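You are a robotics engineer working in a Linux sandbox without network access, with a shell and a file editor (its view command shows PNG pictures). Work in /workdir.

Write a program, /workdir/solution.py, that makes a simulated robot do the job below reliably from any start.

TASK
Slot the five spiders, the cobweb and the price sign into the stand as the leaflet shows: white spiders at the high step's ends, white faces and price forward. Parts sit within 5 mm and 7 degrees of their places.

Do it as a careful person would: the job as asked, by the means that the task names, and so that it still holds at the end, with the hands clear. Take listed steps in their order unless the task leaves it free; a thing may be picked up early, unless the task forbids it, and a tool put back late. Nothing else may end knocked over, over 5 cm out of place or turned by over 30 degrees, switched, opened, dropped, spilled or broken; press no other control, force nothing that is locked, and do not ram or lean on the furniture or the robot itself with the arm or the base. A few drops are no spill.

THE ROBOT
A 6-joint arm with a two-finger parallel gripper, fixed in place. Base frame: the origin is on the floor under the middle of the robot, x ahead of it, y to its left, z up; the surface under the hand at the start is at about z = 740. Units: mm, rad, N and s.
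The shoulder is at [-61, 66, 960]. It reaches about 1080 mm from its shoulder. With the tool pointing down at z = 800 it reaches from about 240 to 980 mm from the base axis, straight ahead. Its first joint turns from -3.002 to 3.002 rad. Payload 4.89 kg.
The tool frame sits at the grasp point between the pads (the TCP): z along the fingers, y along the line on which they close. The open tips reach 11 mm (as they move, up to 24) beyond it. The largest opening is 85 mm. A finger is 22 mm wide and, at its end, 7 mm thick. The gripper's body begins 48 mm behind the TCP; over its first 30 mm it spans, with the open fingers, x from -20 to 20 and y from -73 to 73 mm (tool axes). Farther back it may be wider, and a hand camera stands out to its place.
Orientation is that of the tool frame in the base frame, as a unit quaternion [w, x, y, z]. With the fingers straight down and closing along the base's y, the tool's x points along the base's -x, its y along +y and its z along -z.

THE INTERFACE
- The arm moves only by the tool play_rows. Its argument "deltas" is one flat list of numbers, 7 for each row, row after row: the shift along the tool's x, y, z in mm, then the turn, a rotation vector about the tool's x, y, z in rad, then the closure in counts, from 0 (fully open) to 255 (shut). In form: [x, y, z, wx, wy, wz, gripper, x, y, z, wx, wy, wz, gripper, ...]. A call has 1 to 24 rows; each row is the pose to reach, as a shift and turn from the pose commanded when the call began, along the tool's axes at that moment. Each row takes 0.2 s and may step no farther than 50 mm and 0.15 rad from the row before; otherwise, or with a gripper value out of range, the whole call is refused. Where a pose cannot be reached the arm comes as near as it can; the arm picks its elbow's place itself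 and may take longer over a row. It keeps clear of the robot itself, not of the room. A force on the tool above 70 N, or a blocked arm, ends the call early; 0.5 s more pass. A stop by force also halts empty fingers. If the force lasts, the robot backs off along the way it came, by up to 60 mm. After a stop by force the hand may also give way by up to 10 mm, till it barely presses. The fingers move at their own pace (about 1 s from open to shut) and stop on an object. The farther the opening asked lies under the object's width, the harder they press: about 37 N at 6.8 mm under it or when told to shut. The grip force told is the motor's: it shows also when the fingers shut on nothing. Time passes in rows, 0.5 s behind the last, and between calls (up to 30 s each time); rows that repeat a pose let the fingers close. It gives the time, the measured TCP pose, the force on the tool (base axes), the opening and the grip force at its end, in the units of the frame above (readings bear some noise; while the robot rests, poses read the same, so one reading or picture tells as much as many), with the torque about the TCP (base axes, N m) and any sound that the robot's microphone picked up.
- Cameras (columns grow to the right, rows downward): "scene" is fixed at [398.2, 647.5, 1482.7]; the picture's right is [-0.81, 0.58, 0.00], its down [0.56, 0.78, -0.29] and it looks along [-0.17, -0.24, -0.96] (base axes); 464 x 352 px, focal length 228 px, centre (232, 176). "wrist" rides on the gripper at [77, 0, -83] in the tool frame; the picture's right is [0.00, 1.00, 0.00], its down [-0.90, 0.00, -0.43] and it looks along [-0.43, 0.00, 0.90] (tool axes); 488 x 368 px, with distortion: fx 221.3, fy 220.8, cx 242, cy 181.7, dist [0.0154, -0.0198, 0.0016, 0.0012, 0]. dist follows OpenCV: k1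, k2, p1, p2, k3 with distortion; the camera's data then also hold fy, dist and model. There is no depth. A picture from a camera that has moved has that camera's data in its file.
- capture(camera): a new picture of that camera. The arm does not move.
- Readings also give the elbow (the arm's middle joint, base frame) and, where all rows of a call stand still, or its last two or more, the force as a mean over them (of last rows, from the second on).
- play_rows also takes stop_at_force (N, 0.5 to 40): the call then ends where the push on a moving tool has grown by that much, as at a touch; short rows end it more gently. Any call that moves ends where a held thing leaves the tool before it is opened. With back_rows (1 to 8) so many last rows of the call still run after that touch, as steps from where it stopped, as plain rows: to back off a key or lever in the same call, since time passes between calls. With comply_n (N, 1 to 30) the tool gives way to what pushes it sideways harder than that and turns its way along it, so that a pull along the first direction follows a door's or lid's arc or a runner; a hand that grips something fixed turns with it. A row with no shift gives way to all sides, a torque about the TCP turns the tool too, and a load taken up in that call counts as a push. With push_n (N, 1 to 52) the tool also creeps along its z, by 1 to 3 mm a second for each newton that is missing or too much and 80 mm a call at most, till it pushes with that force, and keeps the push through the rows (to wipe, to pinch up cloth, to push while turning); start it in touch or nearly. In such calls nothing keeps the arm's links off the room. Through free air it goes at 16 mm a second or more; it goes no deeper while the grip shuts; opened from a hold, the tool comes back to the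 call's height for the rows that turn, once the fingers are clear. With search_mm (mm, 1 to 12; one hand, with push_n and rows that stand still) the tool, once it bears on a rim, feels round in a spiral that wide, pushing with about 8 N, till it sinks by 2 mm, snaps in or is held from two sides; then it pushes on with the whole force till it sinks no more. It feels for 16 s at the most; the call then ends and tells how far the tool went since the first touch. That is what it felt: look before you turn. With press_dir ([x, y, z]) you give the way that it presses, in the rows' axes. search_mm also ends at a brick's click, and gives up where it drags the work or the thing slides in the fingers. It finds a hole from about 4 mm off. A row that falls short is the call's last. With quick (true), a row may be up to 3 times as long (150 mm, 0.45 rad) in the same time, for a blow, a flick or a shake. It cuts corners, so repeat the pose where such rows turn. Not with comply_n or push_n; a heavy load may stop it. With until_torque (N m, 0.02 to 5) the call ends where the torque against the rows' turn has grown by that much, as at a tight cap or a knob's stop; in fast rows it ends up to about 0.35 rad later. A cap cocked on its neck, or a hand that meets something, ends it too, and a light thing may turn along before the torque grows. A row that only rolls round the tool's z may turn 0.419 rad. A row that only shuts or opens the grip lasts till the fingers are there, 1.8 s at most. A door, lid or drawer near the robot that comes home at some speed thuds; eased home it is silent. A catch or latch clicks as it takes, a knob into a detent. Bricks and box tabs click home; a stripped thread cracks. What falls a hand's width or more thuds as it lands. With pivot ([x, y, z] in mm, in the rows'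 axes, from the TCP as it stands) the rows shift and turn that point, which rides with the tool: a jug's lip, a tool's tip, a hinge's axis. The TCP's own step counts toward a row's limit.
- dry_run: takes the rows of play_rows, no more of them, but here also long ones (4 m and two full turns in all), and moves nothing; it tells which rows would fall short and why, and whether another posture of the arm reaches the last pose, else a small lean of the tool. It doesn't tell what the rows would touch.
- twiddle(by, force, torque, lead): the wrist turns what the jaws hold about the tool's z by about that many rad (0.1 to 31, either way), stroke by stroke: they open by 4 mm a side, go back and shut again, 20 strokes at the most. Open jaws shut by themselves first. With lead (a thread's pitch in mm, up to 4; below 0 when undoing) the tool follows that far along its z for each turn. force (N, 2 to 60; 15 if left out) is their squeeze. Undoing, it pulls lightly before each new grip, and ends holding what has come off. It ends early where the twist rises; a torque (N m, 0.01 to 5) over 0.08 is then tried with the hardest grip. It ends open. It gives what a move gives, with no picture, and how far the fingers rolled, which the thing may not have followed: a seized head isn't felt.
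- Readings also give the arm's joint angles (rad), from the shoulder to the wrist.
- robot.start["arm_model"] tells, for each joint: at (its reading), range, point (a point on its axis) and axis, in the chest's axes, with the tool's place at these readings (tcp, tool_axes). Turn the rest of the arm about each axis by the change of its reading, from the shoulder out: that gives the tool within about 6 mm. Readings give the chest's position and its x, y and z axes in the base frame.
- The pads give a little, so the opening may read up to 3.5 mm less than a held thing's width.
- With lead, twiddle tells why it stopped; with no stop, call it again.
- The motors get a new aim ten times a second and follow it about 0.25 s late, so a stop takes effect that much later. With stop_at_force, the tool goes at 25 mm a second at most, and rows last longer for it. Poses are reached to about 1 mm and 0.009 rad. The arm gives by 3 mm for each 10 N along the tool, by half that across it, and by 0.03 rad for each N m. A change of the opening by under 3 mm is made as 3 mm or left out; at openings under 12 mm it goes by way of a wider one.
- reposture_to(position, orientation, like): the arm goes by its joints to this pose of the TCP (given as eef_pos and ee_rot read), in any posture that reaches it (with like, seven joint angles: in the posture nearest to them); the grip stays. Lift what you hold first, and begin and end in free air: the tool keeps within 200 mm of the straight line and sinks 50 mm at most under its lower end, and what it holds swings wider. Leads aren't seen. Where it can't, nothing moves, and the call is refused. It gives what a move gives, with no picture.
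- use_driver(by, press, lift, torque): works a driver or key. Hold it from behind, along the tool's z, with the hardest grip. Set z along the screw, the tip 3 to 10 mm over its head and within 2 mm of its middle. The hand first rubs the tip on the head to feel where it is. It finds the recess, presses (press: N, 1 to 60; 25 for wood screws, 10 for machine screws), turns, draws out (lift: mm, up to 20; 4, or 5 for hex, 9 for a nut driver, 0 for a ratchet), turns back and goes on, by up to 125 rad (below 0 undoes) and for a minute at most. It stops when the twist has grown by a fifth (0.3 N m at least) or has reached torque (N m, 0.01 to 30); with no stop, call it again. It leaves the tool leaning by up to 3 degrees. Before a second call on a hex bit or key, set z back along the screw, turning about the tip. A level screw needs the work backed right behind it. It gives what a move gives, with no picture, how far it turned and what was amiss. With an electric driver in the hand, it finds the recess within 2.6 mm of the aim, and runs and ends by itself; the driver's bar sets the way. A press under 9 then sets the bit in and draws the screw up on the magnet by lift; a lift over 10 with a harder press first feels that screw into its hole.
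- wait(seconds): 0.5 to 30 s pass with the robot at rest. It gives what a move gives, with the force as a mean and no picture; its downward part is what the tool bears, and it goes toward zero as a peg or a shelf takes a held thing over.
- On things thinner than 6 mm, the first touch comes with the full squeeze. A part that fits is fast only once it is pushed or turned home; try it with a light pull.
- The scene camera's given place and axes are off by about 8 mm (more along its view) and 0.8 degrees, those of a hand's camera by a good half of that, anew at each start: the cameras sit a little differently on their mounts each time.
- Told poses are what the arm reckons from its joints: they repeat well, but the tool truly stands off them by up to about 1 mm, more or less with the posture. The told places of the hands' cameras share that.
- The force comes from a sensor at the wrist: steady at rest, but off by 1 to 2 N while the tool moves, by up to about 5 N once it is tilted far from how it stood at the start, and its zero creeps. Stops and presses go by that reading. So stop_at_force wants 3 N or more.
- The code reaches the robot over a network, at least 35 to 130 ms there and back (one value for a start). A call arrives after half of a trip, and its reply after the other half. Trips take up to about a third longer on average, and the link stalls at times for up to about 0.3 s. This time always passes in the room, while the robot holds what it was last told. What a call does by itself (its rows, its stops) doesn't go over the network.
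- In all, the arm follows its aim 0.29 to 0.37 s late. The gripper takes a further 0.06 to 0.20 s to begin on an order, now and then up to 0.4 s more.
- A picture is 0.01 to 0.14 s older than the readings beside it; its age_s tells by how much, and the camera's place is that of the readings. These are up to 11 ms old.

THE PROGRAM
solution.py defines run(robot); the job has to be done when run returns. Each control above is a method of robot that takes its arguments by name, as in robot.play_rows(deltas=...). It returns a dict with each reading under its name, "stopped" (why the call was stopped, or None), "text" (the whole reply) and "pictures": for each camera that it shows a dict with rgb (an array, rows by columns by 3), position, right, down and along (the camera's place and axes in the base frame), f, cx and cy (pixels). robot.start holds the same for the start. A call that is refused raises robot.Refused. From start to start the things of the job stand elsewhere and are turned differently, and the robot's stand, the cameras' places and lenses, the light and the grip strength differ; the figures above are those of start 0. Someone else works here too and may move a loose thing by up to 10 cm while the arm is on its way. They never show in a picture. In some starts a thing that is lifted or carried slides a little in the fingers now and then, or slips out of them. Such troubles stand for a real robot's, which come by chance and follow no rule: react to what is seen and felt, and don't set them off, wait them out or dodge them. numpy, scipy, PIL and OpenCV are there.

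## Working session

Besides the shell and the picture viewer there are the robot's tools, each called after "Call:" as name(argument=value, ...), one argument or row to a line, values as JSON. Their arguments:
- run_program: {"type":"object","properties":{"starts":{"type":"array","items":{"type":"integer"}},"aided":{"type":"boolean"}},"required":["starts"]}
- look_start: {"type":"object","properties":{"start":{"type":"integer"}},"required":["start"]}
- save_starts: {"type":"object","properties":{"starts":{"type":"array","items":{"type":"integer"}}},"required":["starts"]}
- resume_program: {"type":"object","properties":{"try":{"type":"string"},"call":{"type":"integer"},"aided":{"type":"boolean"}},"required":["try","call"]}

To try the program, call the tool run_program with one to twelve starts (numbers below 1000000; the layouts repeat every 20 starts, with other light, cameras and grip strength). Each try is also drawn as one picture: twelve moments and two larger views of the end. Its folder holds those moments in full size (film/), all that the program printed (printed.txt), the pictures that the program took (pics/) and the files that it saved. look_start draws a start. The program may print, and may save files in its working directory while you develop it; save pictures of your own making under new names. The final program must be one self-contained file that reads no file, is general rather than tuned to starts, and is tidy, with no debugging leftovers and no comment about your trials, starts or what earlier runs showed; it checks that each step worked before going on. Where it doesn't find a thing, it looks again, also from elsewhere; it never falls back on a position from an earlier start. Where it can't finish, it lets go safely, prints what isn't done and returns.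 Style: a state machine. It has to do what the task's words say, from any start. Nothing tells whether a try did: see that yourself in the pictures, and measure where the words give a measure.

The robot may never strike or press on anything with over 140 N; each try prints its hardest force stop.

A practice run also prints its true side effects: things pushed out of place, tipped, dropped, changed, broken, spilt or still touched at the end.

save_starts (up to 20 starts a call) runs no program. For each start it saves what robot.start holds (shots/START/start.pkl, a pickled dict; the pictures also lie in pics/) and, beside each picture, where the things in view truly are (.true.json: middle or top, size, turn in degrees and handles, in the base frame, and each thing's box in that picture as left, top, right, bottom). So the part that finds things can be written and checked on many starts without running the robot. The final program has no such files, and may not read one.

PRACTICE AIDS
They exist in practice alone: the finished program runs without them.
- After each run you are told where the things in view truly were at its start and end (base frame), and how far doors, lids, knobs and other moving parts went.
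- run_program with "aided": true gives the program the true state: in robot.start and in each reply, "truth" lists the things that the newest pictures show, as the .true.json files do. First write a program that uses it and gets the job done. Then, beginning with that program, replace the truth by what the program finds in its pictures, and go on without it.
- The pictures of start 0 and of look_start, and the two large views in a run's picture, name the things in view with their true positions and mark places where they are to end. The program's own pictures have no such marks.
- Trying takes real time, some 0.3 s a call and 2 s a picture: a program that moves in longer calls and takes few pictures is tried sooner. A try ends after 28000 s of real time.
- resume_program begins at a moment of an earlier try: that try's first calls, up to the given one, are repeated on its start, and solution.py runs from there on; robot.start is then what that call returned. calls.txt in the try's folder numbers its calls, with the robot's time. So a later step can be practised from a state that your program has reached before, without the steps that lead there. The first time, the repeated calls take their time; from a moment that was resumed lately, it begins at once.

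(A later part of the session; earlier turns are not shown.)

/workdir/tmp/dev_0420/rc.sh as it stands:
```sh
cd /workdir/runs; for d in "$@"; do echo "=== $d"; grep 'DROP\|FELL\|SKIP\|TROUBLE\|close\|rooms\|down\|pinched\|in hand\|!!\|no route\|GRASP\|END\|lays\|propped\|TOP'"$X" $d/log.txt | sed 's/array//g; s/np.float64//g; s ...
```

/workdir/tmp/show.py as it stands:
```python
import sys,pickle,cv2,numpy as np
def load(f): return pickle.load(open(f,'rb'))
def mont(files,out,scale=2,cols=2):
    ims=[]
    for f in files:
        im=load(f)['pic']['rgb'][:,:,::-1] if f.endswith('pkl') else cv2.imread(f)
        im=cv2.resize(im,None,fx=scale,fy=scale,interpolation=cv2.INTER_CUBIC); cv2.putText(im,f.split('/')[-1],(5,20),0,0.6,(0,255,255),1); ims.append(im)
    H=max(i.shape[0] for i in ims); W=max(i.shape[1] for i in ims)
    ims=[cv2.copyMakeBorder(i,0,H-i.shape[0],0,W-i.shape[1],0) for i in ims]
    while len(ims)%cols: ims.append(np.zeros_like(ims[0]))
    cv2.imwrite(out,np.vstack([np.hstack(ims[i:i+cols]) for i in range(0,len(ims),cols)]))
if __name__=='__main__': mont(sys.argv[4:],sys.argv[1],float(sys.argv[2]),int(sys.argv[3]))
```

View /workdir/tmp/a.png

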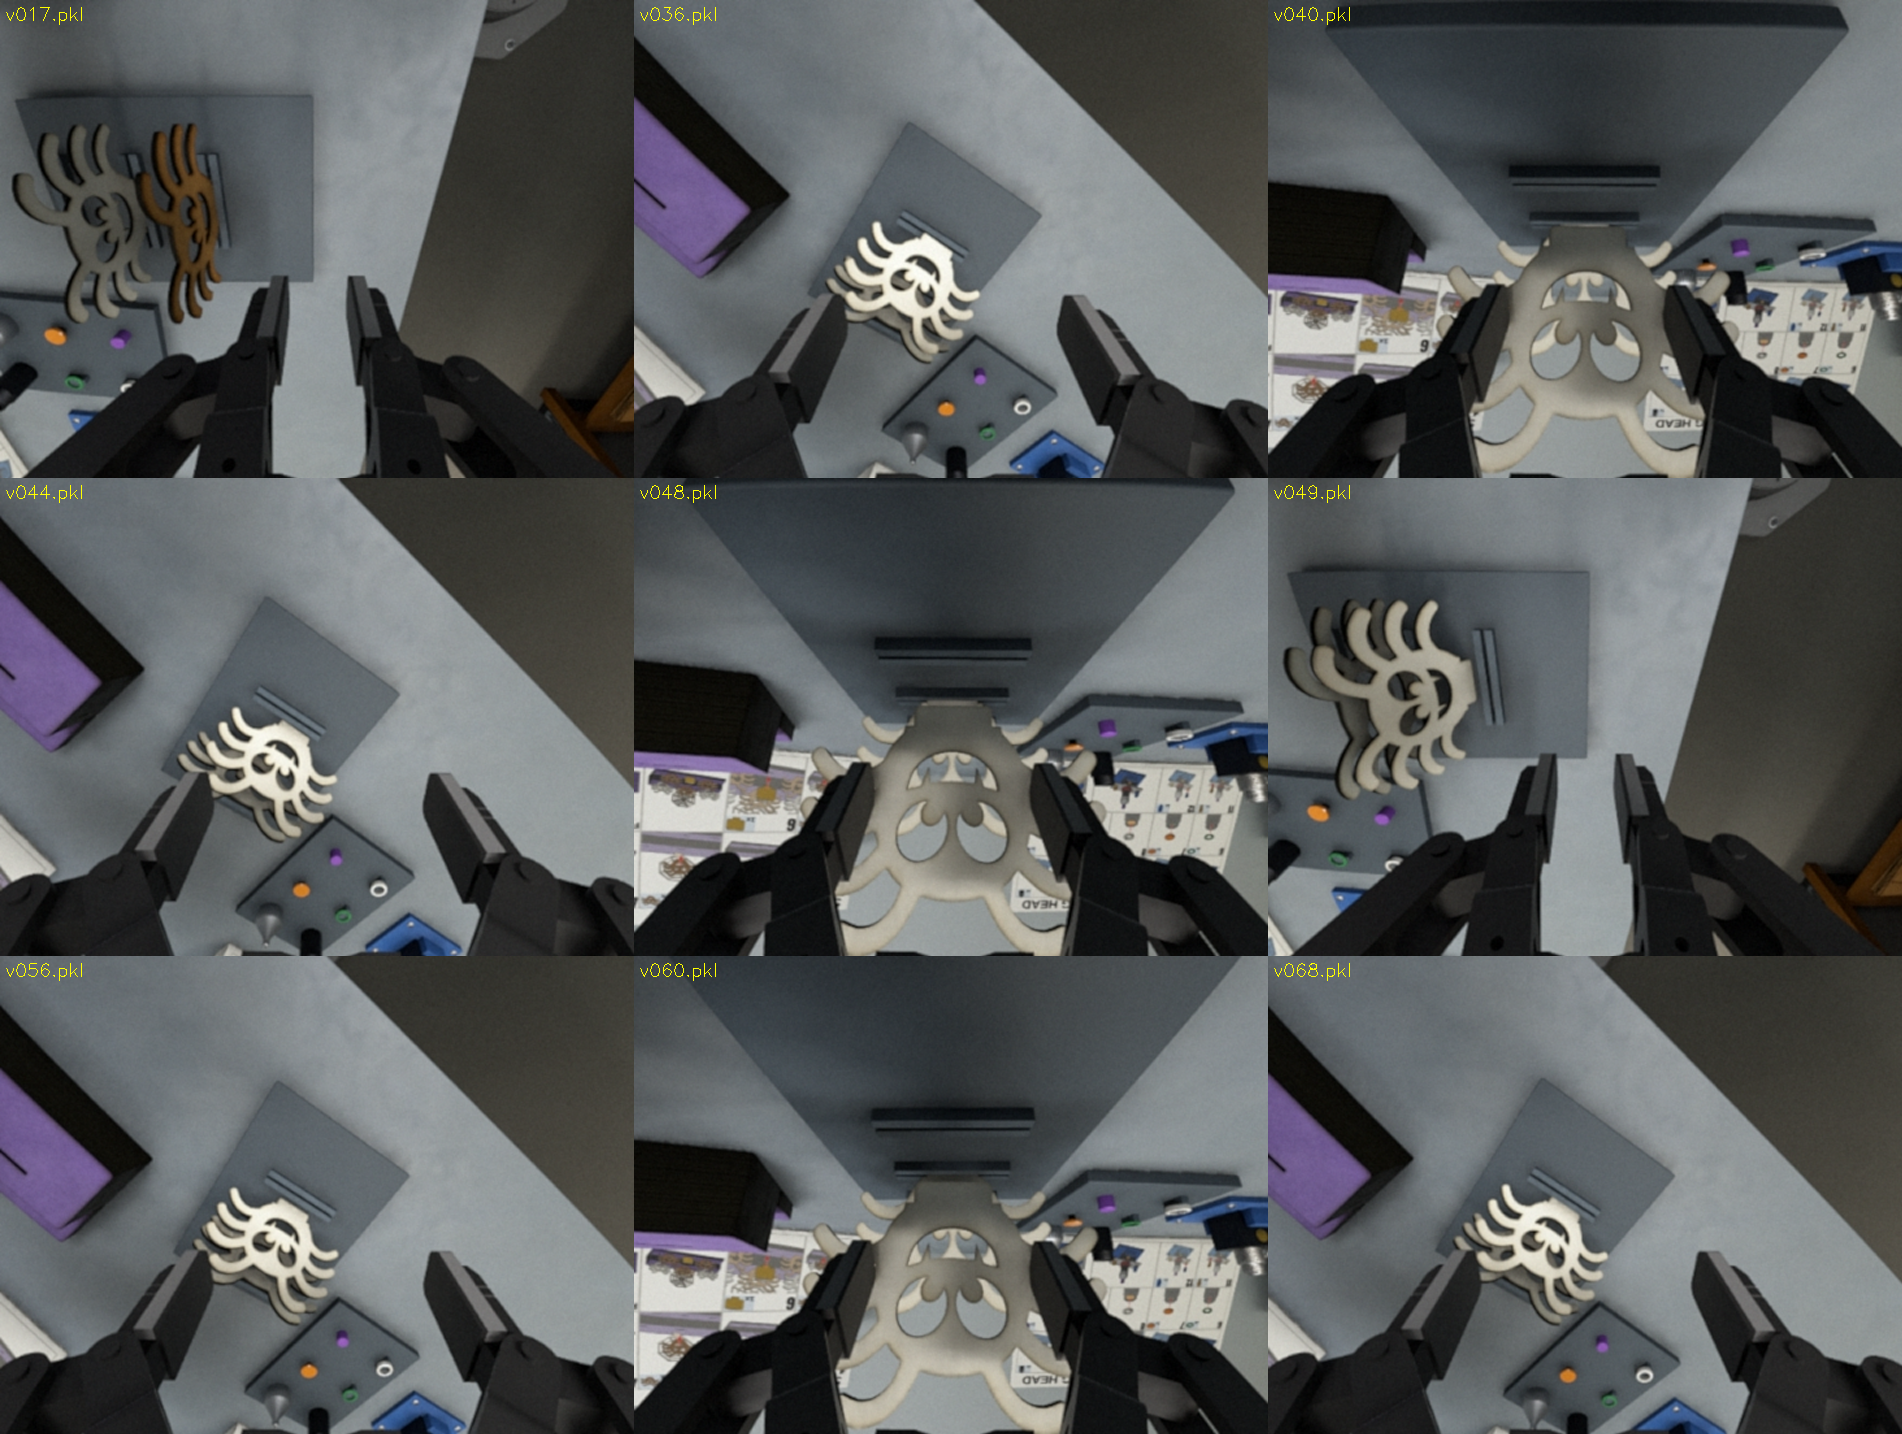

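```bash
cd /workdir/runs; for d in 0[1-4]*_start*; do if [ -f $d/log.txt ] && ! grep -q injected $d/printed.txt && grep -q '> calibrate' $d/log.txt; then echo "$d picks $(grep -c '> draw_out' $d/log.txt) slides $(grep 'feel early' $d/log.txt | awk '$3>1.5' | wc -l) drops $(grep DROP $d/log.txt | awk '{printf "%s/%s ", substr($2,1,2), ($3=="spider"||$3=="sign")?$4:$3}')"; fi; done | awk '$5>0 || NF>6 {print} {n++} END {print n}' | sed 's/_start/ /' | column -c 200
```

```text
bash: column: command not found
```

```bash
cd /workdir; grep -v 'dry\|cand\|\[v0\|\[v1' runs/045_start1010/log.txt | sed 's/array//g; s/np.float64//g; s/  */ /g' | awk '/choose 0/{f=1} f' | cut -c1-170 | head -75
```

```text
> choose 0 t 151.9 call 81
 chose brown spider [396.41 518.37] [-95. 1.7 64. ] [-35. 0. 30.] [180. -60. 0.] roll [-0.72 -0.53 -0.17]
> sight 1 t 151.9 call 84
 sight 0.95 [-0.4 0.04 -0. 0.2 -0. -0.16] 
> grasp 1 t 164.3 call 89
 hold 2.7 29.7 [-0. 0.05 0. -0.23 0. -0.26] [-0.67 -1.85 -0.6 ]
> draw_out 1 t 175.1 call 94
 pull -0.1 -0.01
> carry 1 t 177.8 call 96
 stand [ 0.36 -0.1 0. 0. 0. -0.05] [1, 6, 4, 2]
> feel 1 t 189.7 call 102
 feel early -0.0 band -0.36 tips [ 0.64 0. 23.92] 
> regrip 1 t 198.2 call 106
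 hold 2.7 30.4 [-0. -0.33 0. -0.04 0. -0.12] [-0.52 -0.62 -1.8 ]
> feel_again 1 t 205.1 call 110
 feel early 0.09 band -3.9 tips [-34.01 0. 29.99] 
> regrip 1 t 207.8 call 113
 hold 2.7 30.3 [-0. -0.3 0. 0.11 0. -0.34] [ 0.09 -0.78 -1.7 ]
> feel_again 1 t 213.0 call 117
 feel early 0.27 band None tips [-35.18 0. 30.07] 
> feel 1 t 219.2 call 122
 feel early -0.25 band None tips [-35.18 0. 29.82] 
> insert 1 t 222.3 call 125
 peck [ 0. -0.] [ 0.34 -0.78 0.03] [ 0.34 -0.58 1. ]
 peck [-0.2 0.4] [ 0.09 0.45 -0.01] [ 0.12 -0.55 1.2 ]
 peck [-1.2 0. ] [-0.75 -0.14 0.04] [-0.6 -0.56 1.4 ]
 peck [1.6 0.2] [ 1.87 -0.15 -0.01] [ 0.75 -0.49 1. ]
 peck [-1.4 0.6] [-1.24 0.92 -0.2 ] [-0.03 -0.22 0.7 ]
 peck [1. 1.] [ 0.53 0.89 -0.04] [-0.31 0.44 0.2 ]
 peck [-1.4 -0.8] [-1.54 -0.42 -0.21] [ 0.58 -0.02 1.8 ]
 peck [-0.4 -1.6] [ 0.22 -1.53 -0.26] [-0.16 -0.25 0.2 ]
> return_to_rest 1 t 257.7 call 158
> regrip 1 t 263.3 call 161
 hold 2.7 30.1 [ 0. -0.27 0. 0.21 -0. -0.27] [ 0.2 -0.25 -0.7 ]
> feel_again 1 t 269.8 call 165
 feel early -0.2 band 5.27 tips [ 0.47 0. 38.22] 
> regrip 1 t 272.4 call 168
 hold 2.7 30.5 [ 0. -0.38 0. -0.4 -0. -0.16] [-0.61 -0.2 -2.6 ]
> feel_again 1 t 278.7 call 172
 feel early 0.06 band -4.24 tips [-34.67 0. 30.22] 
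> regrip 1 t 281.8 call 175
 hold 2.7 29.6 [-0. 0.37 0. -0.17 0. 0.39] [-0.55 -0.48 -1.9 ]
> feel_again 1 t 286.9 call 179
 feel early 0.02 band None tips [-35.42 0. 29.68] 
> feel 1 t 293.2 call 184
 feel early -0.25 band None tips [-35.42 0. 29.43] 
> insert 1 t 296.3 call 187
 peck [ 0. -0.] [-0.35 0.26 -0.03] [0.16 0.61 0.6 ]
 peck [ 0.8 -0.2] [ 1.06 -0.21 -0.01] [-0.42 0.27 0.7 ]
 peck [-0.6 -0.4] [-0.91 0.08 -0.42] [0.03 0.22 1.5 ]
 peck [-0.2 -1.2] [ 0.2 -1.36 -0.11] [-0.39 0.13 -0.3 ]
 peck [0.8 1. ] [ 1.16 0.89 -0.22] [ 0.31 -0.08 1. ]
 peck [-1.4 -0.6] [-0.9 -1. -0.07] [-0.74 -0.59 0.8 ]
 peck [-0.4 1.8] [-0.68 1.62 0.21] [0.03 0.22 0.8 ]
 peck [-2.4 0.2] [-2.2 0.44 0.14] [0.3 0.28 1.4 ]
> return_to_rest 1 t 330.5 call 218
> regrip 1 t 336.0 call 221
 hold 2.7 30.2 [-0. 0.18 0. -0.08 0. -0.16] [-0.03 -0.22 -0.5 ]
> feel_again 1 t 342.4 call 225
 feel early 0.0 band None tips [ 0.5 0. 38.02] 
> regrip 1 t 345.3 call 228
 hold 0.0 28.5 [ 0. -0.87 0. -0.31 0. 0.18] [-0.88 -0.98 -2.2 ]
DROP brown spider regrip 350.6 moved [ 160.63 -300.74 51. ]
> note_drop 1 t 350.6 call 231
> search 1 t 350.6 call 231
 FELL 0.45 (([506.18, 207.99, 820.57]), ([77.71, 45.25])) [] from [585.31 236.16 790.58]
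 FELL 0.41 (([542. , 183.78, 836.81]), ([ 8.13, 89.83])) [] from [585.31 236.16 790.58]
 FELL 0.44 (([532.67, 177.82, 813.71]), ([83.96, 14.07])) [] from [585.31 236.16 790.58]
 FELL 0.36 (([603.91, 261.05, 774.9 ]), ([66.99, 61. ])) [] from [585.31 236.16 790.58]
 FELL 0.33 (([731.62, 125.55, 794.68]), ([91.83, 3.36])) [] from [585.31 236.16 790.58]
 FELL 0.35 (([751.63, 347.27, 771.89]), ([ 64.08, 124.76])) [] from [585.31 236.16 790.58]
TROUBLE search the dropped brown spider was not found
> back_off 1 t 644.6 call 316
> survey 1 t 676.4 call 318
 parts [('whi', ([ 512., -170.]), -71, 0.88), ('bro', ([ 569., -150.]), -71, 0.82), ('bro', ([ 456., -189.]), -71, 0.67)]
```

```bash
cd /workdir/runs; for d in 0[1-4]*_start*; do if [ -f $d/log.txt ] && ! grep -q injected $d/printed.txt && grep -q '> calibrate' $d/log.txt; then echo "$d p $(grep -c '> draw_out' $d/log.txt) s $(grep 'feel early' $d/log.txt | awk '$3>1.5' | wc -l) d $(grep DROP $d/log.txt | awk '{printf "%s/%s ", substr($2,1,2), substr(($3=="spider"||$3=="sign")?$4:$3,1,4)}')"; fi; done | awk '$5>0 || NF>6 {printf "%s; ", $0} {n++} END {print n}' | sed 's/_start/ /g'; grep -n 'v0[12][0-9]\|^> ' 045_start1010/log.txt | tr '\n' ' ' | sed 's/ t [0-9.]* call [0-9]*//g; s/[0-9]*: *//g' | cut -c1-900;  grep -v 'dry\|cand\|peck' 045_start1005/log.txt | sed 's/array//g; s/np.float64//g; s/  */ /g' | awk '/choose 0/{f=1} f' | cut -c1-100 | head -50 | tr '\n' ';'
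```

```text
019 0 p 0 s 1 d ; 020 0 p 0 s 2 d ; 020 3 p 0 s 1 d ; 021 10 p 0 s 1 d br/cloc br/cloc wh/cloc ; 021 11 p 0 s 1 d ; 021 16 p 0 s 0 d co/cloc ; 021 2 p 0 s 0 d wh/cloc wh/cloc ; 022 10 p 0 s 4 d ; 022 2 p 0 s 2 d br/carr wh/carr ; 022 3 p 0 s 3 d br/carr ; 022 6 p 0 s 2 d ; 024 0 p 0 s 4 d br/regr ; 024 11 p 0 s 3 d ; 024 16 p 0 s 2 d ; 024 2 p 0 s 1 d br/carr ; 032 22 p 0 s 1 d ; 032 24 p 0 s 6 d br/carr ; 032 25 p 0 s 2 d ; 032 27 p 0 s 3 d ; 032 28 p 0 s 1 d br/back ; 032 29 p 0 s 2 d br/chec ; 032 31 p 0 s 3 d ; 034 28 p 15 s 2 d ; 034 29 p 11 s 0 d pr/chec ; 034 30 p 3 s 6 d br/regr br/inse ; 034 34 p 3 s 0 d br/chec br/back ; 034 35 p 8 s 1 d br/regr ; 034 38 p 9 s 3 d wh/carr br/carr br/lay_ ; 034 39 p 7 s 0 d br/regr pr/chec pr/stan ; 035 24 p 7 s 2 d ; 035 28 p 8 s 4 d br/carr ; 035 34 p 4 s 1 d wh/carr ; 035 35 p 7 s 1 d ; 035 38 p 8 s 2 d wh/carr ; 038 60 p 5 s 2 d br/carr ; 038 67 p 8 s 3 d br/carr ; 038 76 p 9 s 2 d br/carr br/carr br/pinc br/stan br/lay_ ; 038 77 p 7 s 1 d br/carr br/stan ; 045 1000 p 3 s 2 d wh/carr wh/stan wh/stan wh/stan wh/take wh/take wh/stan ; 045 1001 p 7 s 5 d ; 045 1004 p 9 s 2 d co/carr br/carr pr/carr pr/stan ; 045 1005 p 7 s 5 d wh/carr ; 045 1007 p 7 s 4 d br/carr br/lay_ ; 045 1009 p 9 s 2 d co/carr br/carr ; 045 1010 p 2 s 0 d br/regr ; 82
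> find_stand None > calibrate_camera None > survey None [v010] [v011] > choose None > sight 0 [v012] > grasp 0 > draw_out 0 > carry 0 [v013] > feel 0 [v014] > insert 0 > release 0 > check 0 [v015] > choose 0 > sight 1 [v016] > grasp 1 > draw_out 1 > carry 1 [v017] > feel 1 [v018] > regrip 1 > feel_again 1 [v019] > regrip 1 > feel_again 1 [v020] > feel 1 [v021] > insert 1 > return_to_rest 1 > regrip 1 > feel_again 1 [v022] > regrip 1 > feel_again 1 [v023] > regrip 1 > feel_again 1 [v024] > feel 1 [v025] > insert 1 > return_to_rest 1 > regrip 1 > feel_again 1 [v026] > regrip 1 > note_drop 1 > search 1 [v027] [v028] [v029] > back_off 1 > survey 1 > search 1 > back_off 1 > survey 1 > search 1 > back_off 1 > survey 1 > search 1 > give_up 1 
> choose 0 t 161.3 call 88; chose brown spider [542.37 277.76] [ 0. -59. 19.] [-45. 0. 32.] [180. -45. 0.] roll [-1.97 0.07 0.0;> sight 1 t 161.3 call 91; [v017]; sight 0.92 [-0.77 -0.08 -0. -0.17 0. -0.4 ] ;> grasp 1 t 168.7 call 95; hold 2.9 33.8 [-0. 0.36 0. -0.1 0. -0.1 ] [-0.51 -1.77 0.7 ];> draw_out 1 t 180.1 call 100; pull -0.8 -0.02;> carry 1 t 183.0 call 102; [v018]; stand [ 0.35 0.14 0. 0. 0. -0.1 ] [5, 6, 1, 2];> feel 1 t 199.5 call 109; [v019]; feel early 0.0 band -0.6 tips [ 0.01 0. 24.14] ;> regrip 1 t 208.2 call 113; hold 2.9 34.3 [ 0. -0.35 0. 0.07 0. -0.17] [-0.67 -0.27 0.2 ];> feel_again 1 t 215.2 call 117; [v020]; feel early -0.2 band None tips [-44.98 0. 31.78] ;> feel 1 t 222.5 call 122; [v021]; feel early 6.94 band None tips [-44.98 0. 38.73] ;> return_to_rest 1 t 224.7 call 125;> regrip 1 t 228.7 call 128; hold 2.9 33.3 [-0. 0.02 0. 0.22 0. 0.38] [-0.03 -0.22 0.8 ];> feel_again 1 t 235.8 call 132; [v022]; feel early 0.0 band 4.3 tips [ 0.35 0. 38.84] ;> regrip 1 t 238.8 call 135; hold 2.9 33.6 [ 0. -0.71 0. 0.07 0. -0.17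] [-0.86 -0.38 0.6 ];> feel_again 1 t 245.2 call 139; [v023]; feel early -0.09 band None tips [-44.81 0. 32.2 ] ;> feel 1 t 252.5 call 144; [v024]; feel early 0.11 band None tips [-44.81 0. 32.31] ;> insert 1 t 256.0 call 147;> return_to_rest 1 t 293.4 call 179;> regrip 1 t 302.9 call 183; hold 2.9 33.7 [ 0. 0.21 0. -0.14 -0. 0.02] [ 0.33 -0.23 0.5 ];> feel_again 1 t 309.5 call 187; [v025]; feel early -0.0 band 2.38 tips [ 0.49 0. 38.54] ;> regrip 1 t 312.4 call 190; hold 3.2 34.5 [ 0. -0.67 0. 0.08 -0. -0.01] [-0.64 -0.41 0.4 ];> feel_again 1 t 318.9 call 194; [v026]; feel early 0.0 band None tips [-44.46 0. 32.02] ;> feel 1 t 326.3 call 199;
```

```bash
cd /workdir/runs/; python ../tmp/show.py /workdir/tmp/a.png 1.3 3 045_start1010/v018.pkl 045_start1010/v019.pkl 045_start1010/v020.pkl 045_start1010/v021.pkl 045_start1010/v022.pkl 045_start1010/v026.pkl 045_start1005/v020.pkl 045_start1005/v021.pkl 045_start1005/v022.pkl
```

```text
(no output)
```

View /workdir/tmp/a.png

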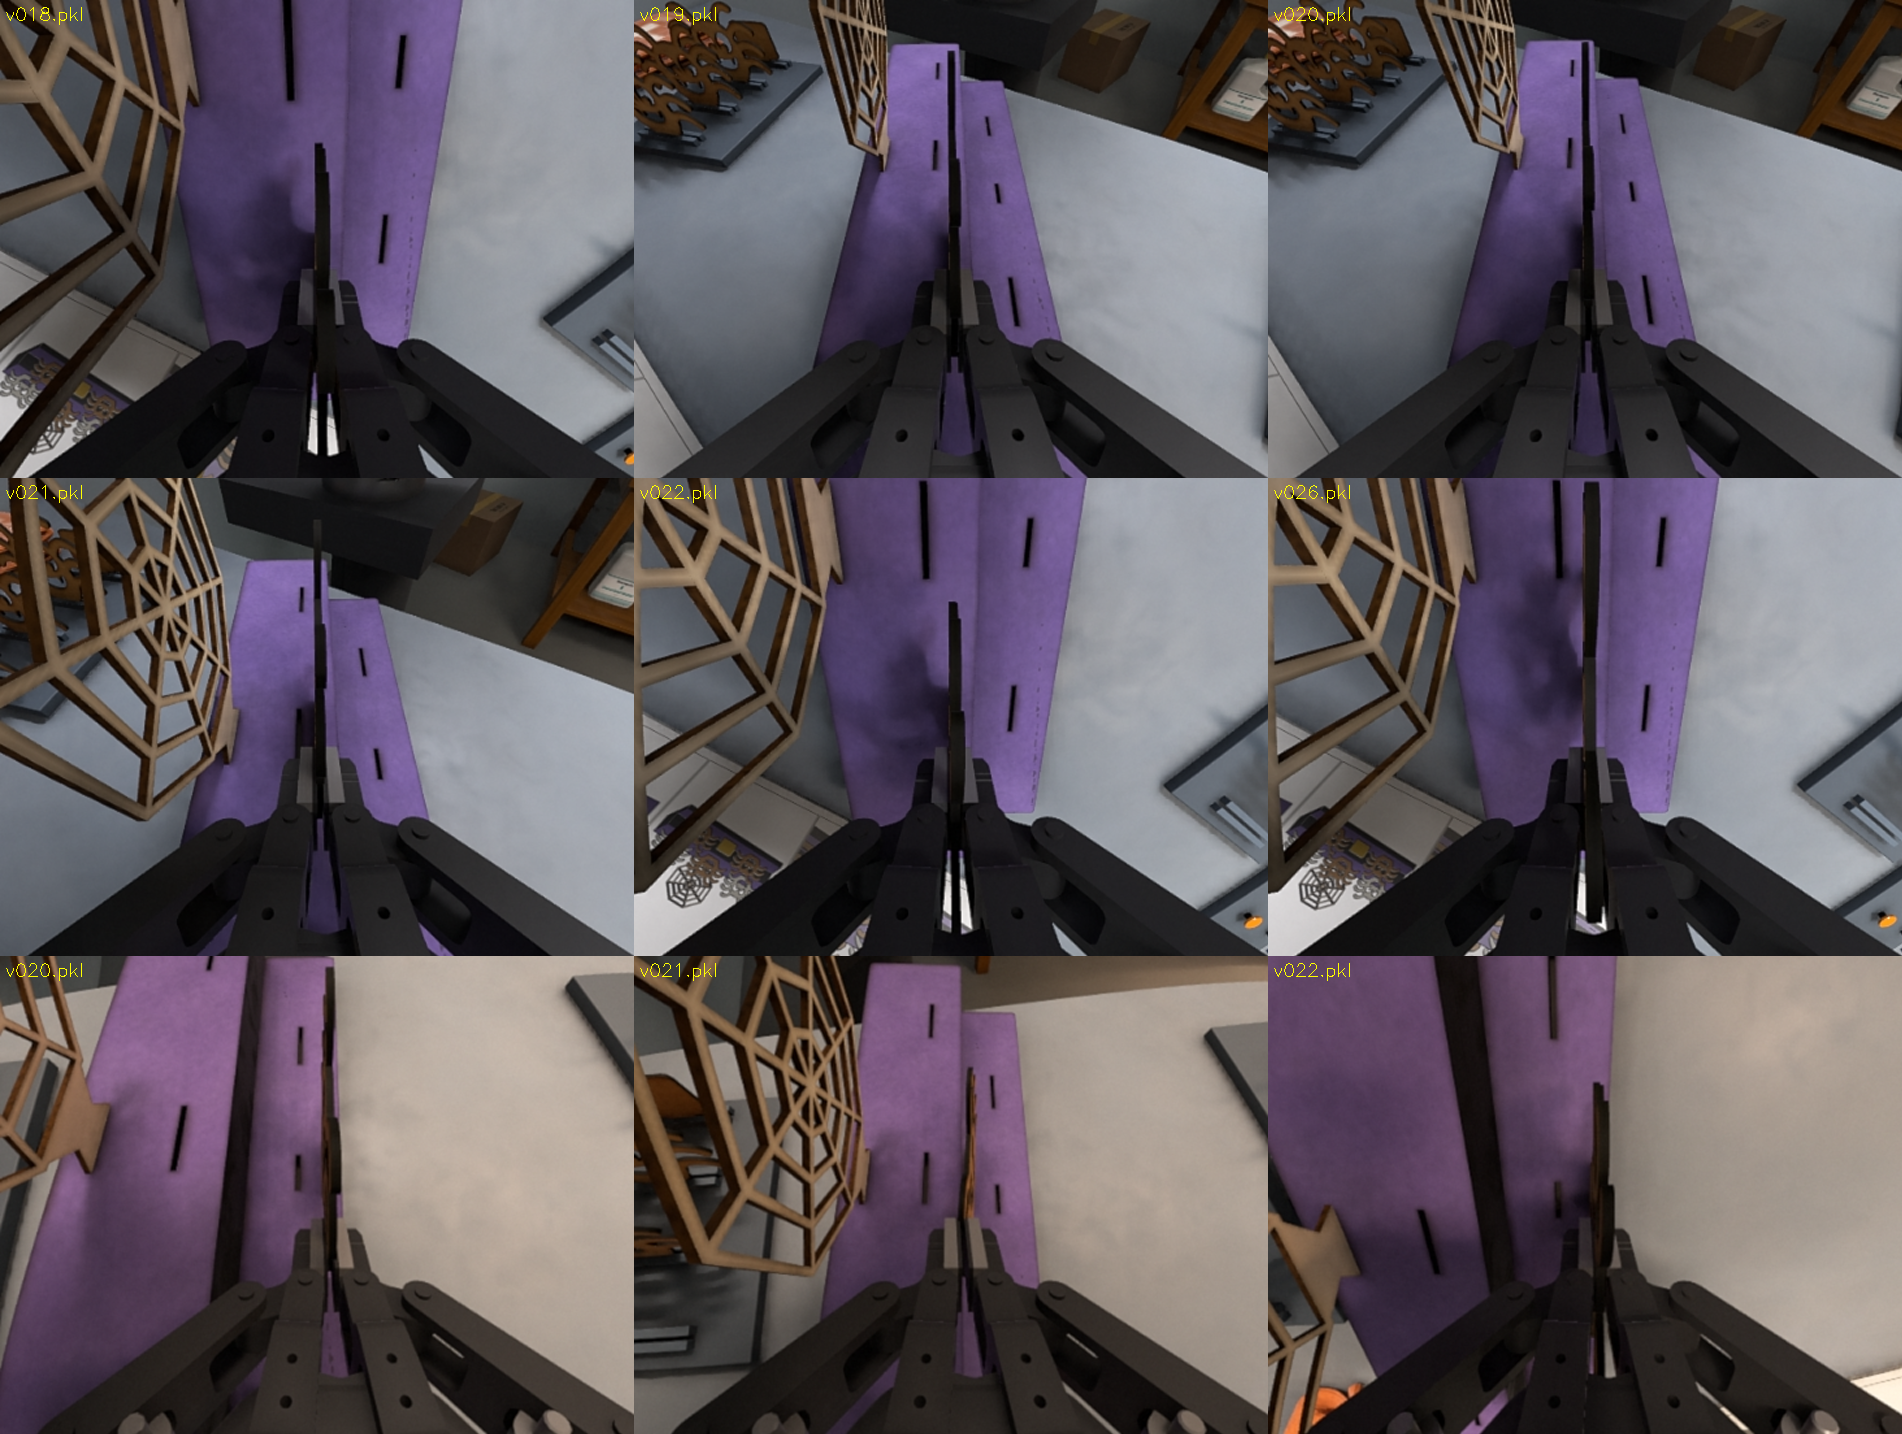

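```bash
cd /workdir/runs; for d in 03[2-9]_start* 04[0-5]_start*; do awk -v d=$d '/^> /{s=$3} s==1 && /feel early/{ if ($0 ~ /tips \[ *-?(3[0-9]|4[0-9])\./) {gsub(/\[/," ");gsub(/\]/," "); printf "b%s T%s/%s | ", $5, $11,$12} } s==1 && /peck/{p++} s==1&&/  push/{gsub(/\[/," ");gsub(/\]/," "); printf "P(%s,%s,%s) ", $2,$3,$4} END{print d, "pecks", p}' $d/log.txt; done | grep '^b' | sed 's/_start/ /' | cut -c1-200 | awk '{printf "%s;  ", $0}' ; echo; grep -v 'dry\|cand' 045_start1005/log.txt | sed 's/array//g; s/np.float64//g; s/  */ /g' | awk '/insert 1/{f=1} f' | grep 'peck\|push\|feel ea\|TROU\|hold' | cut -c1-100 | head -48
```

```text
bNone T/ | bNone T/ | P(-0.68,-0.12,-10.77) 032 20 pecks 1;  bNone T/ | bNone T/ | P(0.04,-0.07,-10.15) 032 21 pecks 1;  bNone T/ | bNone T/ | P(0.78,0.43,-10.37) 032 22 pecks 1;  b-0.23 T/ | bNone T/ | P(2.07,-0.05,-2.51) P(2.51,0.79,-10.02) 032 23 pecks 3;  bNone T/ | bNone T/ | P(-0.52,0.33,-10.04) 032 24 pecks 1;  bNone T/ | bNone T/ | P(0.42,0.34,-10.01) 032 25 pecks 1;  bNone T/ | bNone T/ | P(0.28,0.11,-9.75) 032 26 pecks 1;  bNone T/ | bNone T/ | P(-1.66,0.05,-9.92) 032 27 pecks 3;  bNone T/ | bNone T/ | P(0.2,-0.09,-9.52) 032 29 pecks 1;  bNone T/ | bNone T/ | P(-1.08,-0.24,-6.4) P(-1.03,-0.09,-7.68) P(0.61,0.09,-7.7) P(-0.58,-0.36,-7.86) P(0.22,0.02,-7.63) P(0.64,-0.05,-7.79) P(0.29,0.08,-7.73) P(0.81,-0.22,-7.47) bNone T/ | P(-1.63,-;  bNone T/ | bNone T/ | P(0.1,0.27,-9.94) 032 31 pecks 1;  bNone T-0.8/-0.4 | bNone T-1./-0.1 | P(0.12,0.17,-10.17) 034 22 pecks 1;  bNone T1.7/-0.6 | bNone T1.4/-0.7 | P(-1.16,-0.33,-2.63) P(-1.62,-0.19,-9.81) 034 28 pecks 2;  bNone T-22.5/0. | bNone T-23./-0.5 | bNone T0.6/0. | bNone T0.4/0.4 | P(0.24,0.64,-9.92) 034 29 pecks 9;  bNone T-62.4/-0.2 | bNone T-62.4/-0.1 | bNone T10.5/-0.4 | bNone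 T10.6/-0.3 | bNone T11.7/0.1 | bNone T12.5/0.1 | bNone T12.9/-0.1 | bNone T15./-0.2 | bNone T14.9/-0. | bNone T14.4/0.3 | bNone T13.9/0;  bNone T22.3/-0.3 | bNone T22.1/0.2 | bNone T-2.3/-0. | bNone T-2.2/-0.1 | P(1.98,0.15,-1.8) P(2.59,-0.28,-9.86) 034 32 pecks 11;  bNone T-0.3/-0.5 | bNone T-0.5/-0.7 | P(0.34,0.63,-10.48) 034 33 pecks 2;  bNone T22.7/0.3 | bNone T23./0.2 | bNone T-14.7/0.1 | bNone T-14.8/-0.4 | P(1.91,0.55,-9.25) 034 34 pecks 10;  bNone T-42.7/-0.1 | bNone T-42.5/-0.6 | P(-0.04,0.04,-9.89) 034 35 pecks 9;  bNone T-0.5/-0.2 | bNone T-0.1/-0.7 | P(-0.51,0.17,-9.9) 034 36 pecks 1;  bNone T-0.5/0.3 | bNone T-0.4/-0.5 | P(0.65,0.58,-10.24) 034 37 pecks 1;  bNone T1.3/0.3 | bNone T0.7/0.4 | P(-1.24,-0.42,-4.06) P(-3.83,-0.5,-11.04) 034 38 pecks 2;  bNone T-0.3/-0.3 | bNone T0.2/0.1 | P(0.04,-0.42,-10.15) 035 20 pecks 1;  bNone T-0.6/0.5 | bNone T-0.5/-0.2 | P(1.01,-0.17,-1.61) P(1.39,-0.01,-9.86) 035 23 pecks 2;  bNone T0./0.1 | bNone T0.1/0.5 | P(-0.6,0.06,-10.) 035 24 pecks 1;  bNone T0.5/0.4 | bNone T0.1/0.2 | P(0.29,0.25,-9.78) 035 26 pecks 1;  bNone T1.2/-0.7 | bNone T0.6/-0.7 | P(-0.63,-0.18,-10.12) 035 28 pecks 1;  bNone T1.2/0.1 | bNone T1.4/0.2 | P(0.06,-0.02,-9.96) 035 29 pecks 1;  bNone T0.3/0.5 | bNone T0.1/-0.1 | P(-0.52,-0.22,-9.87) 035 30 pecks 1;  bNone T-0.6/0.4 | bNone T-0.7/-0.4 | P(-0.03,0.36,-9.91) 035 32 pecks 1;  bNone T-1.2/-0. | bNone T-0.9/0.1 | P(0.61,0.45,-9.53) 035 34 pecks 2;  bNone T-0.2/-0.1 | bNone T-0.6/-0.1 | P(-0.8,-0.14,-3.49) P(-1.23,0.65,-10.29) 035 35 pecks 2;  bNone T0.5/0.1 | bNone T0.6/-0.1 | P(-0.73,-0.35,-10.39) 035 38 pecks 1;  b0.73 T0.6/0.1 | bNone T0.4/0.6 | P(-0.28,-0.2,-9.9) 035 39 pecks 1;  bNone T1.1/0.1 | bNone T1./0.8 | bNone T0.6/0.8 | bNone T0.2/0.6 | P(-0.82,-1.4,-1.45) P(-1.65,-1.38,-9.92) 038 60 pecks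 11;  bNone T-0.1/-0.2 | bNone T0.7/0.5 | P(-0.44,0.2,-1.92) P(-0.8,1.23,-10.22) 038 61 pecks 2;  bNone T-0./0.5 | bNone T0.1/0.3 | P(0.08,-0.02,-9.79) 038 62 pecks 1;  b-1.04 T-0.6/0.3 | bNone T1.3/0.3 | P(-0.48,0.18,-10.44) 038 63 pecks 1;  bNone T2.1/0.8 | bNone T2.4/0.5 | P(-0.17,0.26,-9.87) 038 65 pecks 1;  bNone T-0.3/-0.6 | bNone T-0.3/0.6 | P(0.12,0.1,-10.17) 038 67 pecks 1;  bNone T-0.4/-0.7 | bNone T-0.4/0.3 | P(-0.33,0.36,-9.6) 038 69 pecks 1;  bNone T-0.6/-0.7 | bNone T-0.5/0.3 | P(-0.05,0.1,-10.1) 038 71 pecks 1;  bNone T0.6/0.3 | bNone T-0.5/0.7 | P(1.45,-0.36,-5.47) P(1.95,0.15,-11.15) 038 73 pecks 2;  bNone T-9.2/-0.3 | bNone T-10./0.2 | P(0.88,0.51,-10.18) 038 74 pecks 1;  bNone T-0./-0.1 | bNone T-0.1/-0.5 | P(0.96,0.34,-9.98) 038 76 pecks 1;  bNone T0.8/1.4 | bNone T1.1/0.7 | bNone T-1.6/0.7 | P(2.61,-0.1,-9.93) 039 80 pecks 4;  bNone T-1.3/-0.3 | bNone T-0.9/-0.6 | bNone T-0.5/-0.2 | P(0.54,0.15,-1.54) P(0.98,0.77,-10.14) 039 82 pecks 2;  bNone T0.1/1.4 | bNone T19.1/0.4 | bNone T19.3/0.4 | bNone T17.3/0.4 | bNone T19.1/0.7 | bNone T18.8/0.7 | bNone T19.3/0.5 | bNone T18.9/0.6 | bNone T17.7/0.8 | bNone T17.5/0.7 | bNone T17.4/0.2 | bNo;  bNone T-0.1/0.1 | bNone T0.2/-0.3 | P(0.7,1.4,-10.06) 039 86 pecks 3;  bNone T0.8/0.1 | bNone T1.3/-0.2 | P(0.51,-0.09,-10.01) 040 100 pecks 1;  bNone T-0.6/0.6 | bNone T-0.9/0.1 | P(0.42,0.05,-10.24) 040 103 pecks 1;  bNone T-0./0.1 | bNone T-0.5/-0.3 | P(-0.12,0.05,-9.9) 040 104 pecks 1;  bNone T1.9/-0.6 | bNone T1.1/0.1 | P(0.08,0.35,-9.83) 040 106 pecks 1;  bNone T-0.1/-0.3 | bNone T0./0.5 | P(0.31,0.29,-9.93) 041 120 pecks 1;  bNone T0.4/0.5 | bNone T0.3/0.4 | P(-0.31,-0.3,-10.13) 041 127 pecks 1;  b0.39 T0.2/0.2 | bNone T-0.4/-0.5 | P(0.42,-0.44,-9.91) 041 129 pecks 1;  bNone T-0.3/0.3 | bNone T-0.2/-0.1 | P(-0.09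,-0.32,-9.56) 041 130 pecks 1;  bNone T/ | bNone T/ | P(1.02,-0.15,-10.29) 045 1000 pecks 1;  bNone T/ | bNone T/ | P(-0.28,0.33,-9.6) 045 1001 pecks 1;  bNone T/ | bNone T/ | P(0.34,-0.26,-10.04) 045 1002 pecks 1;  b-0.91 T/ | bNone T/ | P(-0.77,-0.07,-10.1) 045 1003 pecks 1;  bNone T/ | bNone T/ | P(0.72,0.47,-9.55) 045 1004 pecks 1;  bNone T/ | bNone T/ | bNone T/ | bNone T/ | bNone T/ | bNone T/ | bNone T/ | bNone T/ | bNone T/ | P(-0.38,-0.02,-10.13) 045 1005 pecks 25;  bNone T/ | bNone T/ | P(0.03,-0.29,-9.82) 045 1006 pecks 1;  bNone T/ | bNone T/ | P(-0.,0.03,-9.85) 045 1007 pecks 1;  b-0.8 T/ | bNone T/ | P(-0.23,0.09,-10.39) 045 1008 pecks 1;  bNone T/ | bNone T/ | P(0.02,0.08,-9.95) 045 1009 pecks 1;  b-3.9 T/ | bNone T/ | bNone T/ | b-4.24 T/ | bNone T/ | bNone T/ | 045 1010 pecks 16;  bNone T/ | bNone T/ | P(0.4,-0.42,-10.26) 045 1011 pecks 1;  
 peck [0. 0.] [ 0.19 -0.35 -0.29] [0.09 0.66 1. ]
 peck [-0.6 0.4] [-0.84 0.13 -0.02] [-0.11 -0.17 1.8 ]
 peck [1. 0.4] [ 1.16 0.07 -0.16] [-0.11 -0.17 -0.3 ]
 peck [0.2 1.2] [ 1.04 1.68 -0.28] [0.28 0.05 0.7 ]
 peck [-0.4 1. ] [-0.52 0.9 -0.12] [ 0.3 -0.09 1.2 ]
 peck [-0.6 -1. ] [-0.17 -1.07 0.13] [ 0.33 -0.59 1. ]
 peck [-1.8 -0.4] [-1.37 -0.29 -0.16] [ 0.17 -0.11 0.6 ]
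 peck [ 1.8 -0.6] [ 1.8 -0.4 -0.21] [0.2 0.47 0.2 ]
 hold 2.9 33.7 [ 0. 0.21 0. -0.14 -0. 0.02] [ 0.33 -0.23 0.5 ]
 feel early -0.0 band 2.38 tips [ 0.49 0. 38.54] 
 hold 3.2 34.5 [ 0. -0.67 0. 0.08 -0. -0.01] [-0.64 -0.41 0.4 ]
 feel early 0.0 band None tips [-44.46 0. 32.02] 
 feel early -0.0 band None tips [-44.46 0. 32.02] 
 peck [0. 0.] [-0.23 0.2 0.06] [ 0.55 -0.26 0.8 ]
 peck [ 0.8 -0.2] [ 0.76 -0.47 0.16] [ 0.41 -0.28 1.1 ]
 peck [-1. -0.2] [-0. -0.49 0.08] [ 0.08 -0.06 0.3 ]
 peck [-1.6 -0. ] [-1.22 0.59 -0.16] [-0.44 0.42 0.4 ]
 peck [0.8 1.2] [ 1.51 2.02 -0.03] [ 0.19 -0.25 0.1 ]
 peck [1.6 0.4] [ 1.92 0.53 -0.18] [-0.14 -0.03 0.9 ]
 peck [-1.4 -0.8] [-1.56 -0.14 0.01] [ 0.05 -0.28 -0.3 ]
 peck [0.4 1.2] [0.88 1.3 0.02] [ 0.44 -0.06 0.2 ]
 hold 2.9 33.3 [-0. 0.33 0. -0.07 0. -0.13] [ 0.08 -0.42 0.2 ]
 feel early -0.2 band -1.72 tips [ 0.11 0. 38.24] 
 hold 2.9 34.2 [-0. 0.44 0. 0.29 0. 0.35] [-0.78 -0.07 0.9 ]
 feel early -0.19 band None tips [-44.05 0. 31.85] 
 feel early 0.12 band None tips [-44.05 0. 31.97] 
 peck [0. 0.] [ 0.12 -0.55 -0.04] [-0.06 -0.08 0.5 ]
 peck [-0.4 0.4] [-1.11 0.98 -0.13] [ 0.3 -0.09 1. ]
 peck [0.8 0.6] [ 0.63 0.73 -0.29] [-0.17 -0.61 1. ]
 peck [-1.2 -0.4] [-1.81 -0.5 -0.03] [-0.14 0.33 0.9 ]
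 peck [ 1.8 -0.2] [ 1.92 -0.45 -0.35] [ 0.36 -0. 0.6 ]
 peck [-0.2 0. ] [-0.23 0.29 -0.15] [-0.06 -0.08 1. ]
 peck [ 0. -1.2] [ 0.6 -2.01 -0.11] [-0.26 -0.55 1.1 ]
 peck [-0.6 -1.2] [-0.54 -1.43 -0.29] [ 0.16 -0.83 0. ]
TROUBLE return_to_rest too many tries to slot the cut-out in
 feel early -0.09 band None tips [-44.05 0. 31.88] 
 peck [0. 0.] [-0.46 -0.53 -2.01] [0.44 1.03 0.5 ]
 push [ -0.38 -0.02 -10.13] [-2.53 1.43 4.3 ]
 hold 2.9 33.2 [-0. -0.42 0. 0.06 0. 0.06] [-0.04 -1.64 0.3 ]
 feel early -0.1 band -0.69 tips [-0.04 0. 23.74] 
 peck [ 0. -0.] [-0.5 -0.2 -2.4] [-0.7 1.3 -0.9]
 push [-0.58 -0.23 -9.99] [-3.11 1.09 2.7 ]
 hold 2.9 33.6 [-0. 0.4 0. -0.21 0. -0.27] [ 0.07 -0.07 0.5 ]
 holders [(-40, True)]
 holders [(-40, True)]
 peck [0. 0.] [ 0.58 -0.41 -2.01] [-0.3 -0.64 0.3 ]
 push [ 0.39 -0.21 -10.04] [ 3.06 -0.81 4.9 ]
 hold 2.9 33.0 [ 0. -0.04 0. -0.21 -0. 0.17] [-0.23 -3.04 0.8 ]
```

```bash
cd /workdir; grep -v 'dry\|cand\|parts' runs/045_start1004/log.txt | sed 's/array//g; s/np.float64//g; s/  */ /g' | awk '/DROP price/{f=1} f' | cut -c1-170 | head -56 | tr '\n' ';'; grep -n 'FELL' runs/045_start1004/log.txt | head -3 | cut -c1-50
```

```text
DROP price sign carry 746.4 moved [-114.18 246.25 165.5 ];> note_drop 6 t 746.4 call 409;> search 6 t 746.4 call 409; [v058]; [v059]; [v060]; FELL 0.93 (([407.5 , 312.14, 750.03]), ([19.46, 70.59])) [] from [365.53 341.19 773.82];> size_up 6 t 770.8 call 422; [v061]; [v062]; [v063]; close 0.92 [-0.18 -1.67 0.83 0.67 -0.06 1.61] tilt [20.08 69.92] middle [407.41 312.41 752.2 ];> take_by_faces 6 t 798.4 call 435;> pinch 6 t 798.4 call 435; rooms [ 0. 0. 0. 0. 0. 0. 17. 0. 16. 12. -17. 22. 15.]; holders [(-12, False), (-12, False), (-7, False), (-12, False), (13, False), (-12, False), (-9, False), (-12, False), (-12,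 False), (-12, False), (-12, False), (-12, Fal; holders [(-20, False), (-20, False), (-11, False), (-20, False), (-18, False), (-20, False), (-13, False), (-20, False), (-20, False), (-20, False), (-20, False), (-20, ; holders []; holders [(-20, False), (-20, False), (-14, False), (-20, False), (-20, False), (-20, False), (-17, False), (-20, False), (-20, False), (-20, False), (-20, False), (-20, ; holders []; holders [(-20, False), (-20, False), (-20, False), (-20, False), (5, False), (-20, False), (-20, False), (-20, False), (5, False), (-20, False), (5, False), (-20, False); lays [-28, -28, -28, -28]; down [-0.05 0.26 0.38 0.07 -0.03 -0.02] [90. 72. 0.] [ 0.7 0.5 -0.3]; pinched 58.0 33.0 [ 0.7 0.6 -0.9]; [v064];> lay_down 6 t 826.4 call 468; holders [(-12, False), (-12, False), (-7, False), (-12, False), (13, False), (-12, False), (-9, False), (-12, False), (-12, False), (-12, False), (-12, False), (-12, Fal; holders [(-20, False), (-20, False), (-11, False), (-20, False), (-18, False), (-20, False), (-13, False), (-20, False), (-20, False), (-20, False), (-20, False), (-20, ; holders []; holders [(-20, False), (-20, False), (-14, False), (-20, False), (-20, False), (-20, False), (-17, False), (-20, False), (-20, False), (-20, False), (-20, False), (-20, ; holders []; holders [(-20, False), (-20, False), (-20, False), (-20, False), (5, False), (-20, False), (-20, False), (-20, False), (5, False), (-20, False), (5, False), (-20, False); lays [-28, -28, -28, -28]; [v065]; propped [ 0.3 -0.31 -0.54 -0.34 0. -0.27] [ 2.7 -1.1 0.6] ;> search 6 t 851.3 call 486; [v066]; [v067]; [v068]; FELL 0.96 (([295.29, 334.37, 740.27]), ([ 0.66, 90.57])) [] from [289.86 335.14 742.32];> size_up 6 t 876.1 call 500; [v069]; [v070]; [v071]; close 0.96 [-0.07 -1.06 -0.15 0.78 0.28 0.45] tilt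 [ 0.81 89.79] middle [295.45 334.42 741.72];> take_by_faces 6 t 903.1 call 513;> pinch 6 t 903.1 call 513; rooms [16. 12. 20. 8. 23. 14. 27. 27. 28. 28. 8. 13. 0.]; holders [(-12, False), (-12, False), (-7, False), (-12, False), (13, False), (-12, False), (-9, False), (-12, False), (-12, False), (-12, False), (-12, False), (-12, Fal; down [-0.46 0.21 -0.18 0.33 0.03 0.17] [90. 45. 0.] [ 5.1 -2.2 0.2]; pinched 58.0 33.7 [ 5.2 -2.2 -0.1]; [v072];> stand_up 6 t 920.3 call 525; holders [(-11, False), (-11, False), (-7, False), (-11, False), (14, False), (-11, False), (-9, False), (-11, False), (-11, False), (-11, False), (-11, False), (-11, Fal;DROP price sign stand_up 935.2 moved [-122.21 314.75 36.65];> note_drop 6 t 935.2 call 531;45:  FELL 0.29 (array([ 33.97, 671.77, 842.8 ]), a
58:  FELL 0.38 (array([100.35, 616.6 , 737.79]), a
63:  FELL 0.91 (array([159.49, 688.35, 835.27]), a
```

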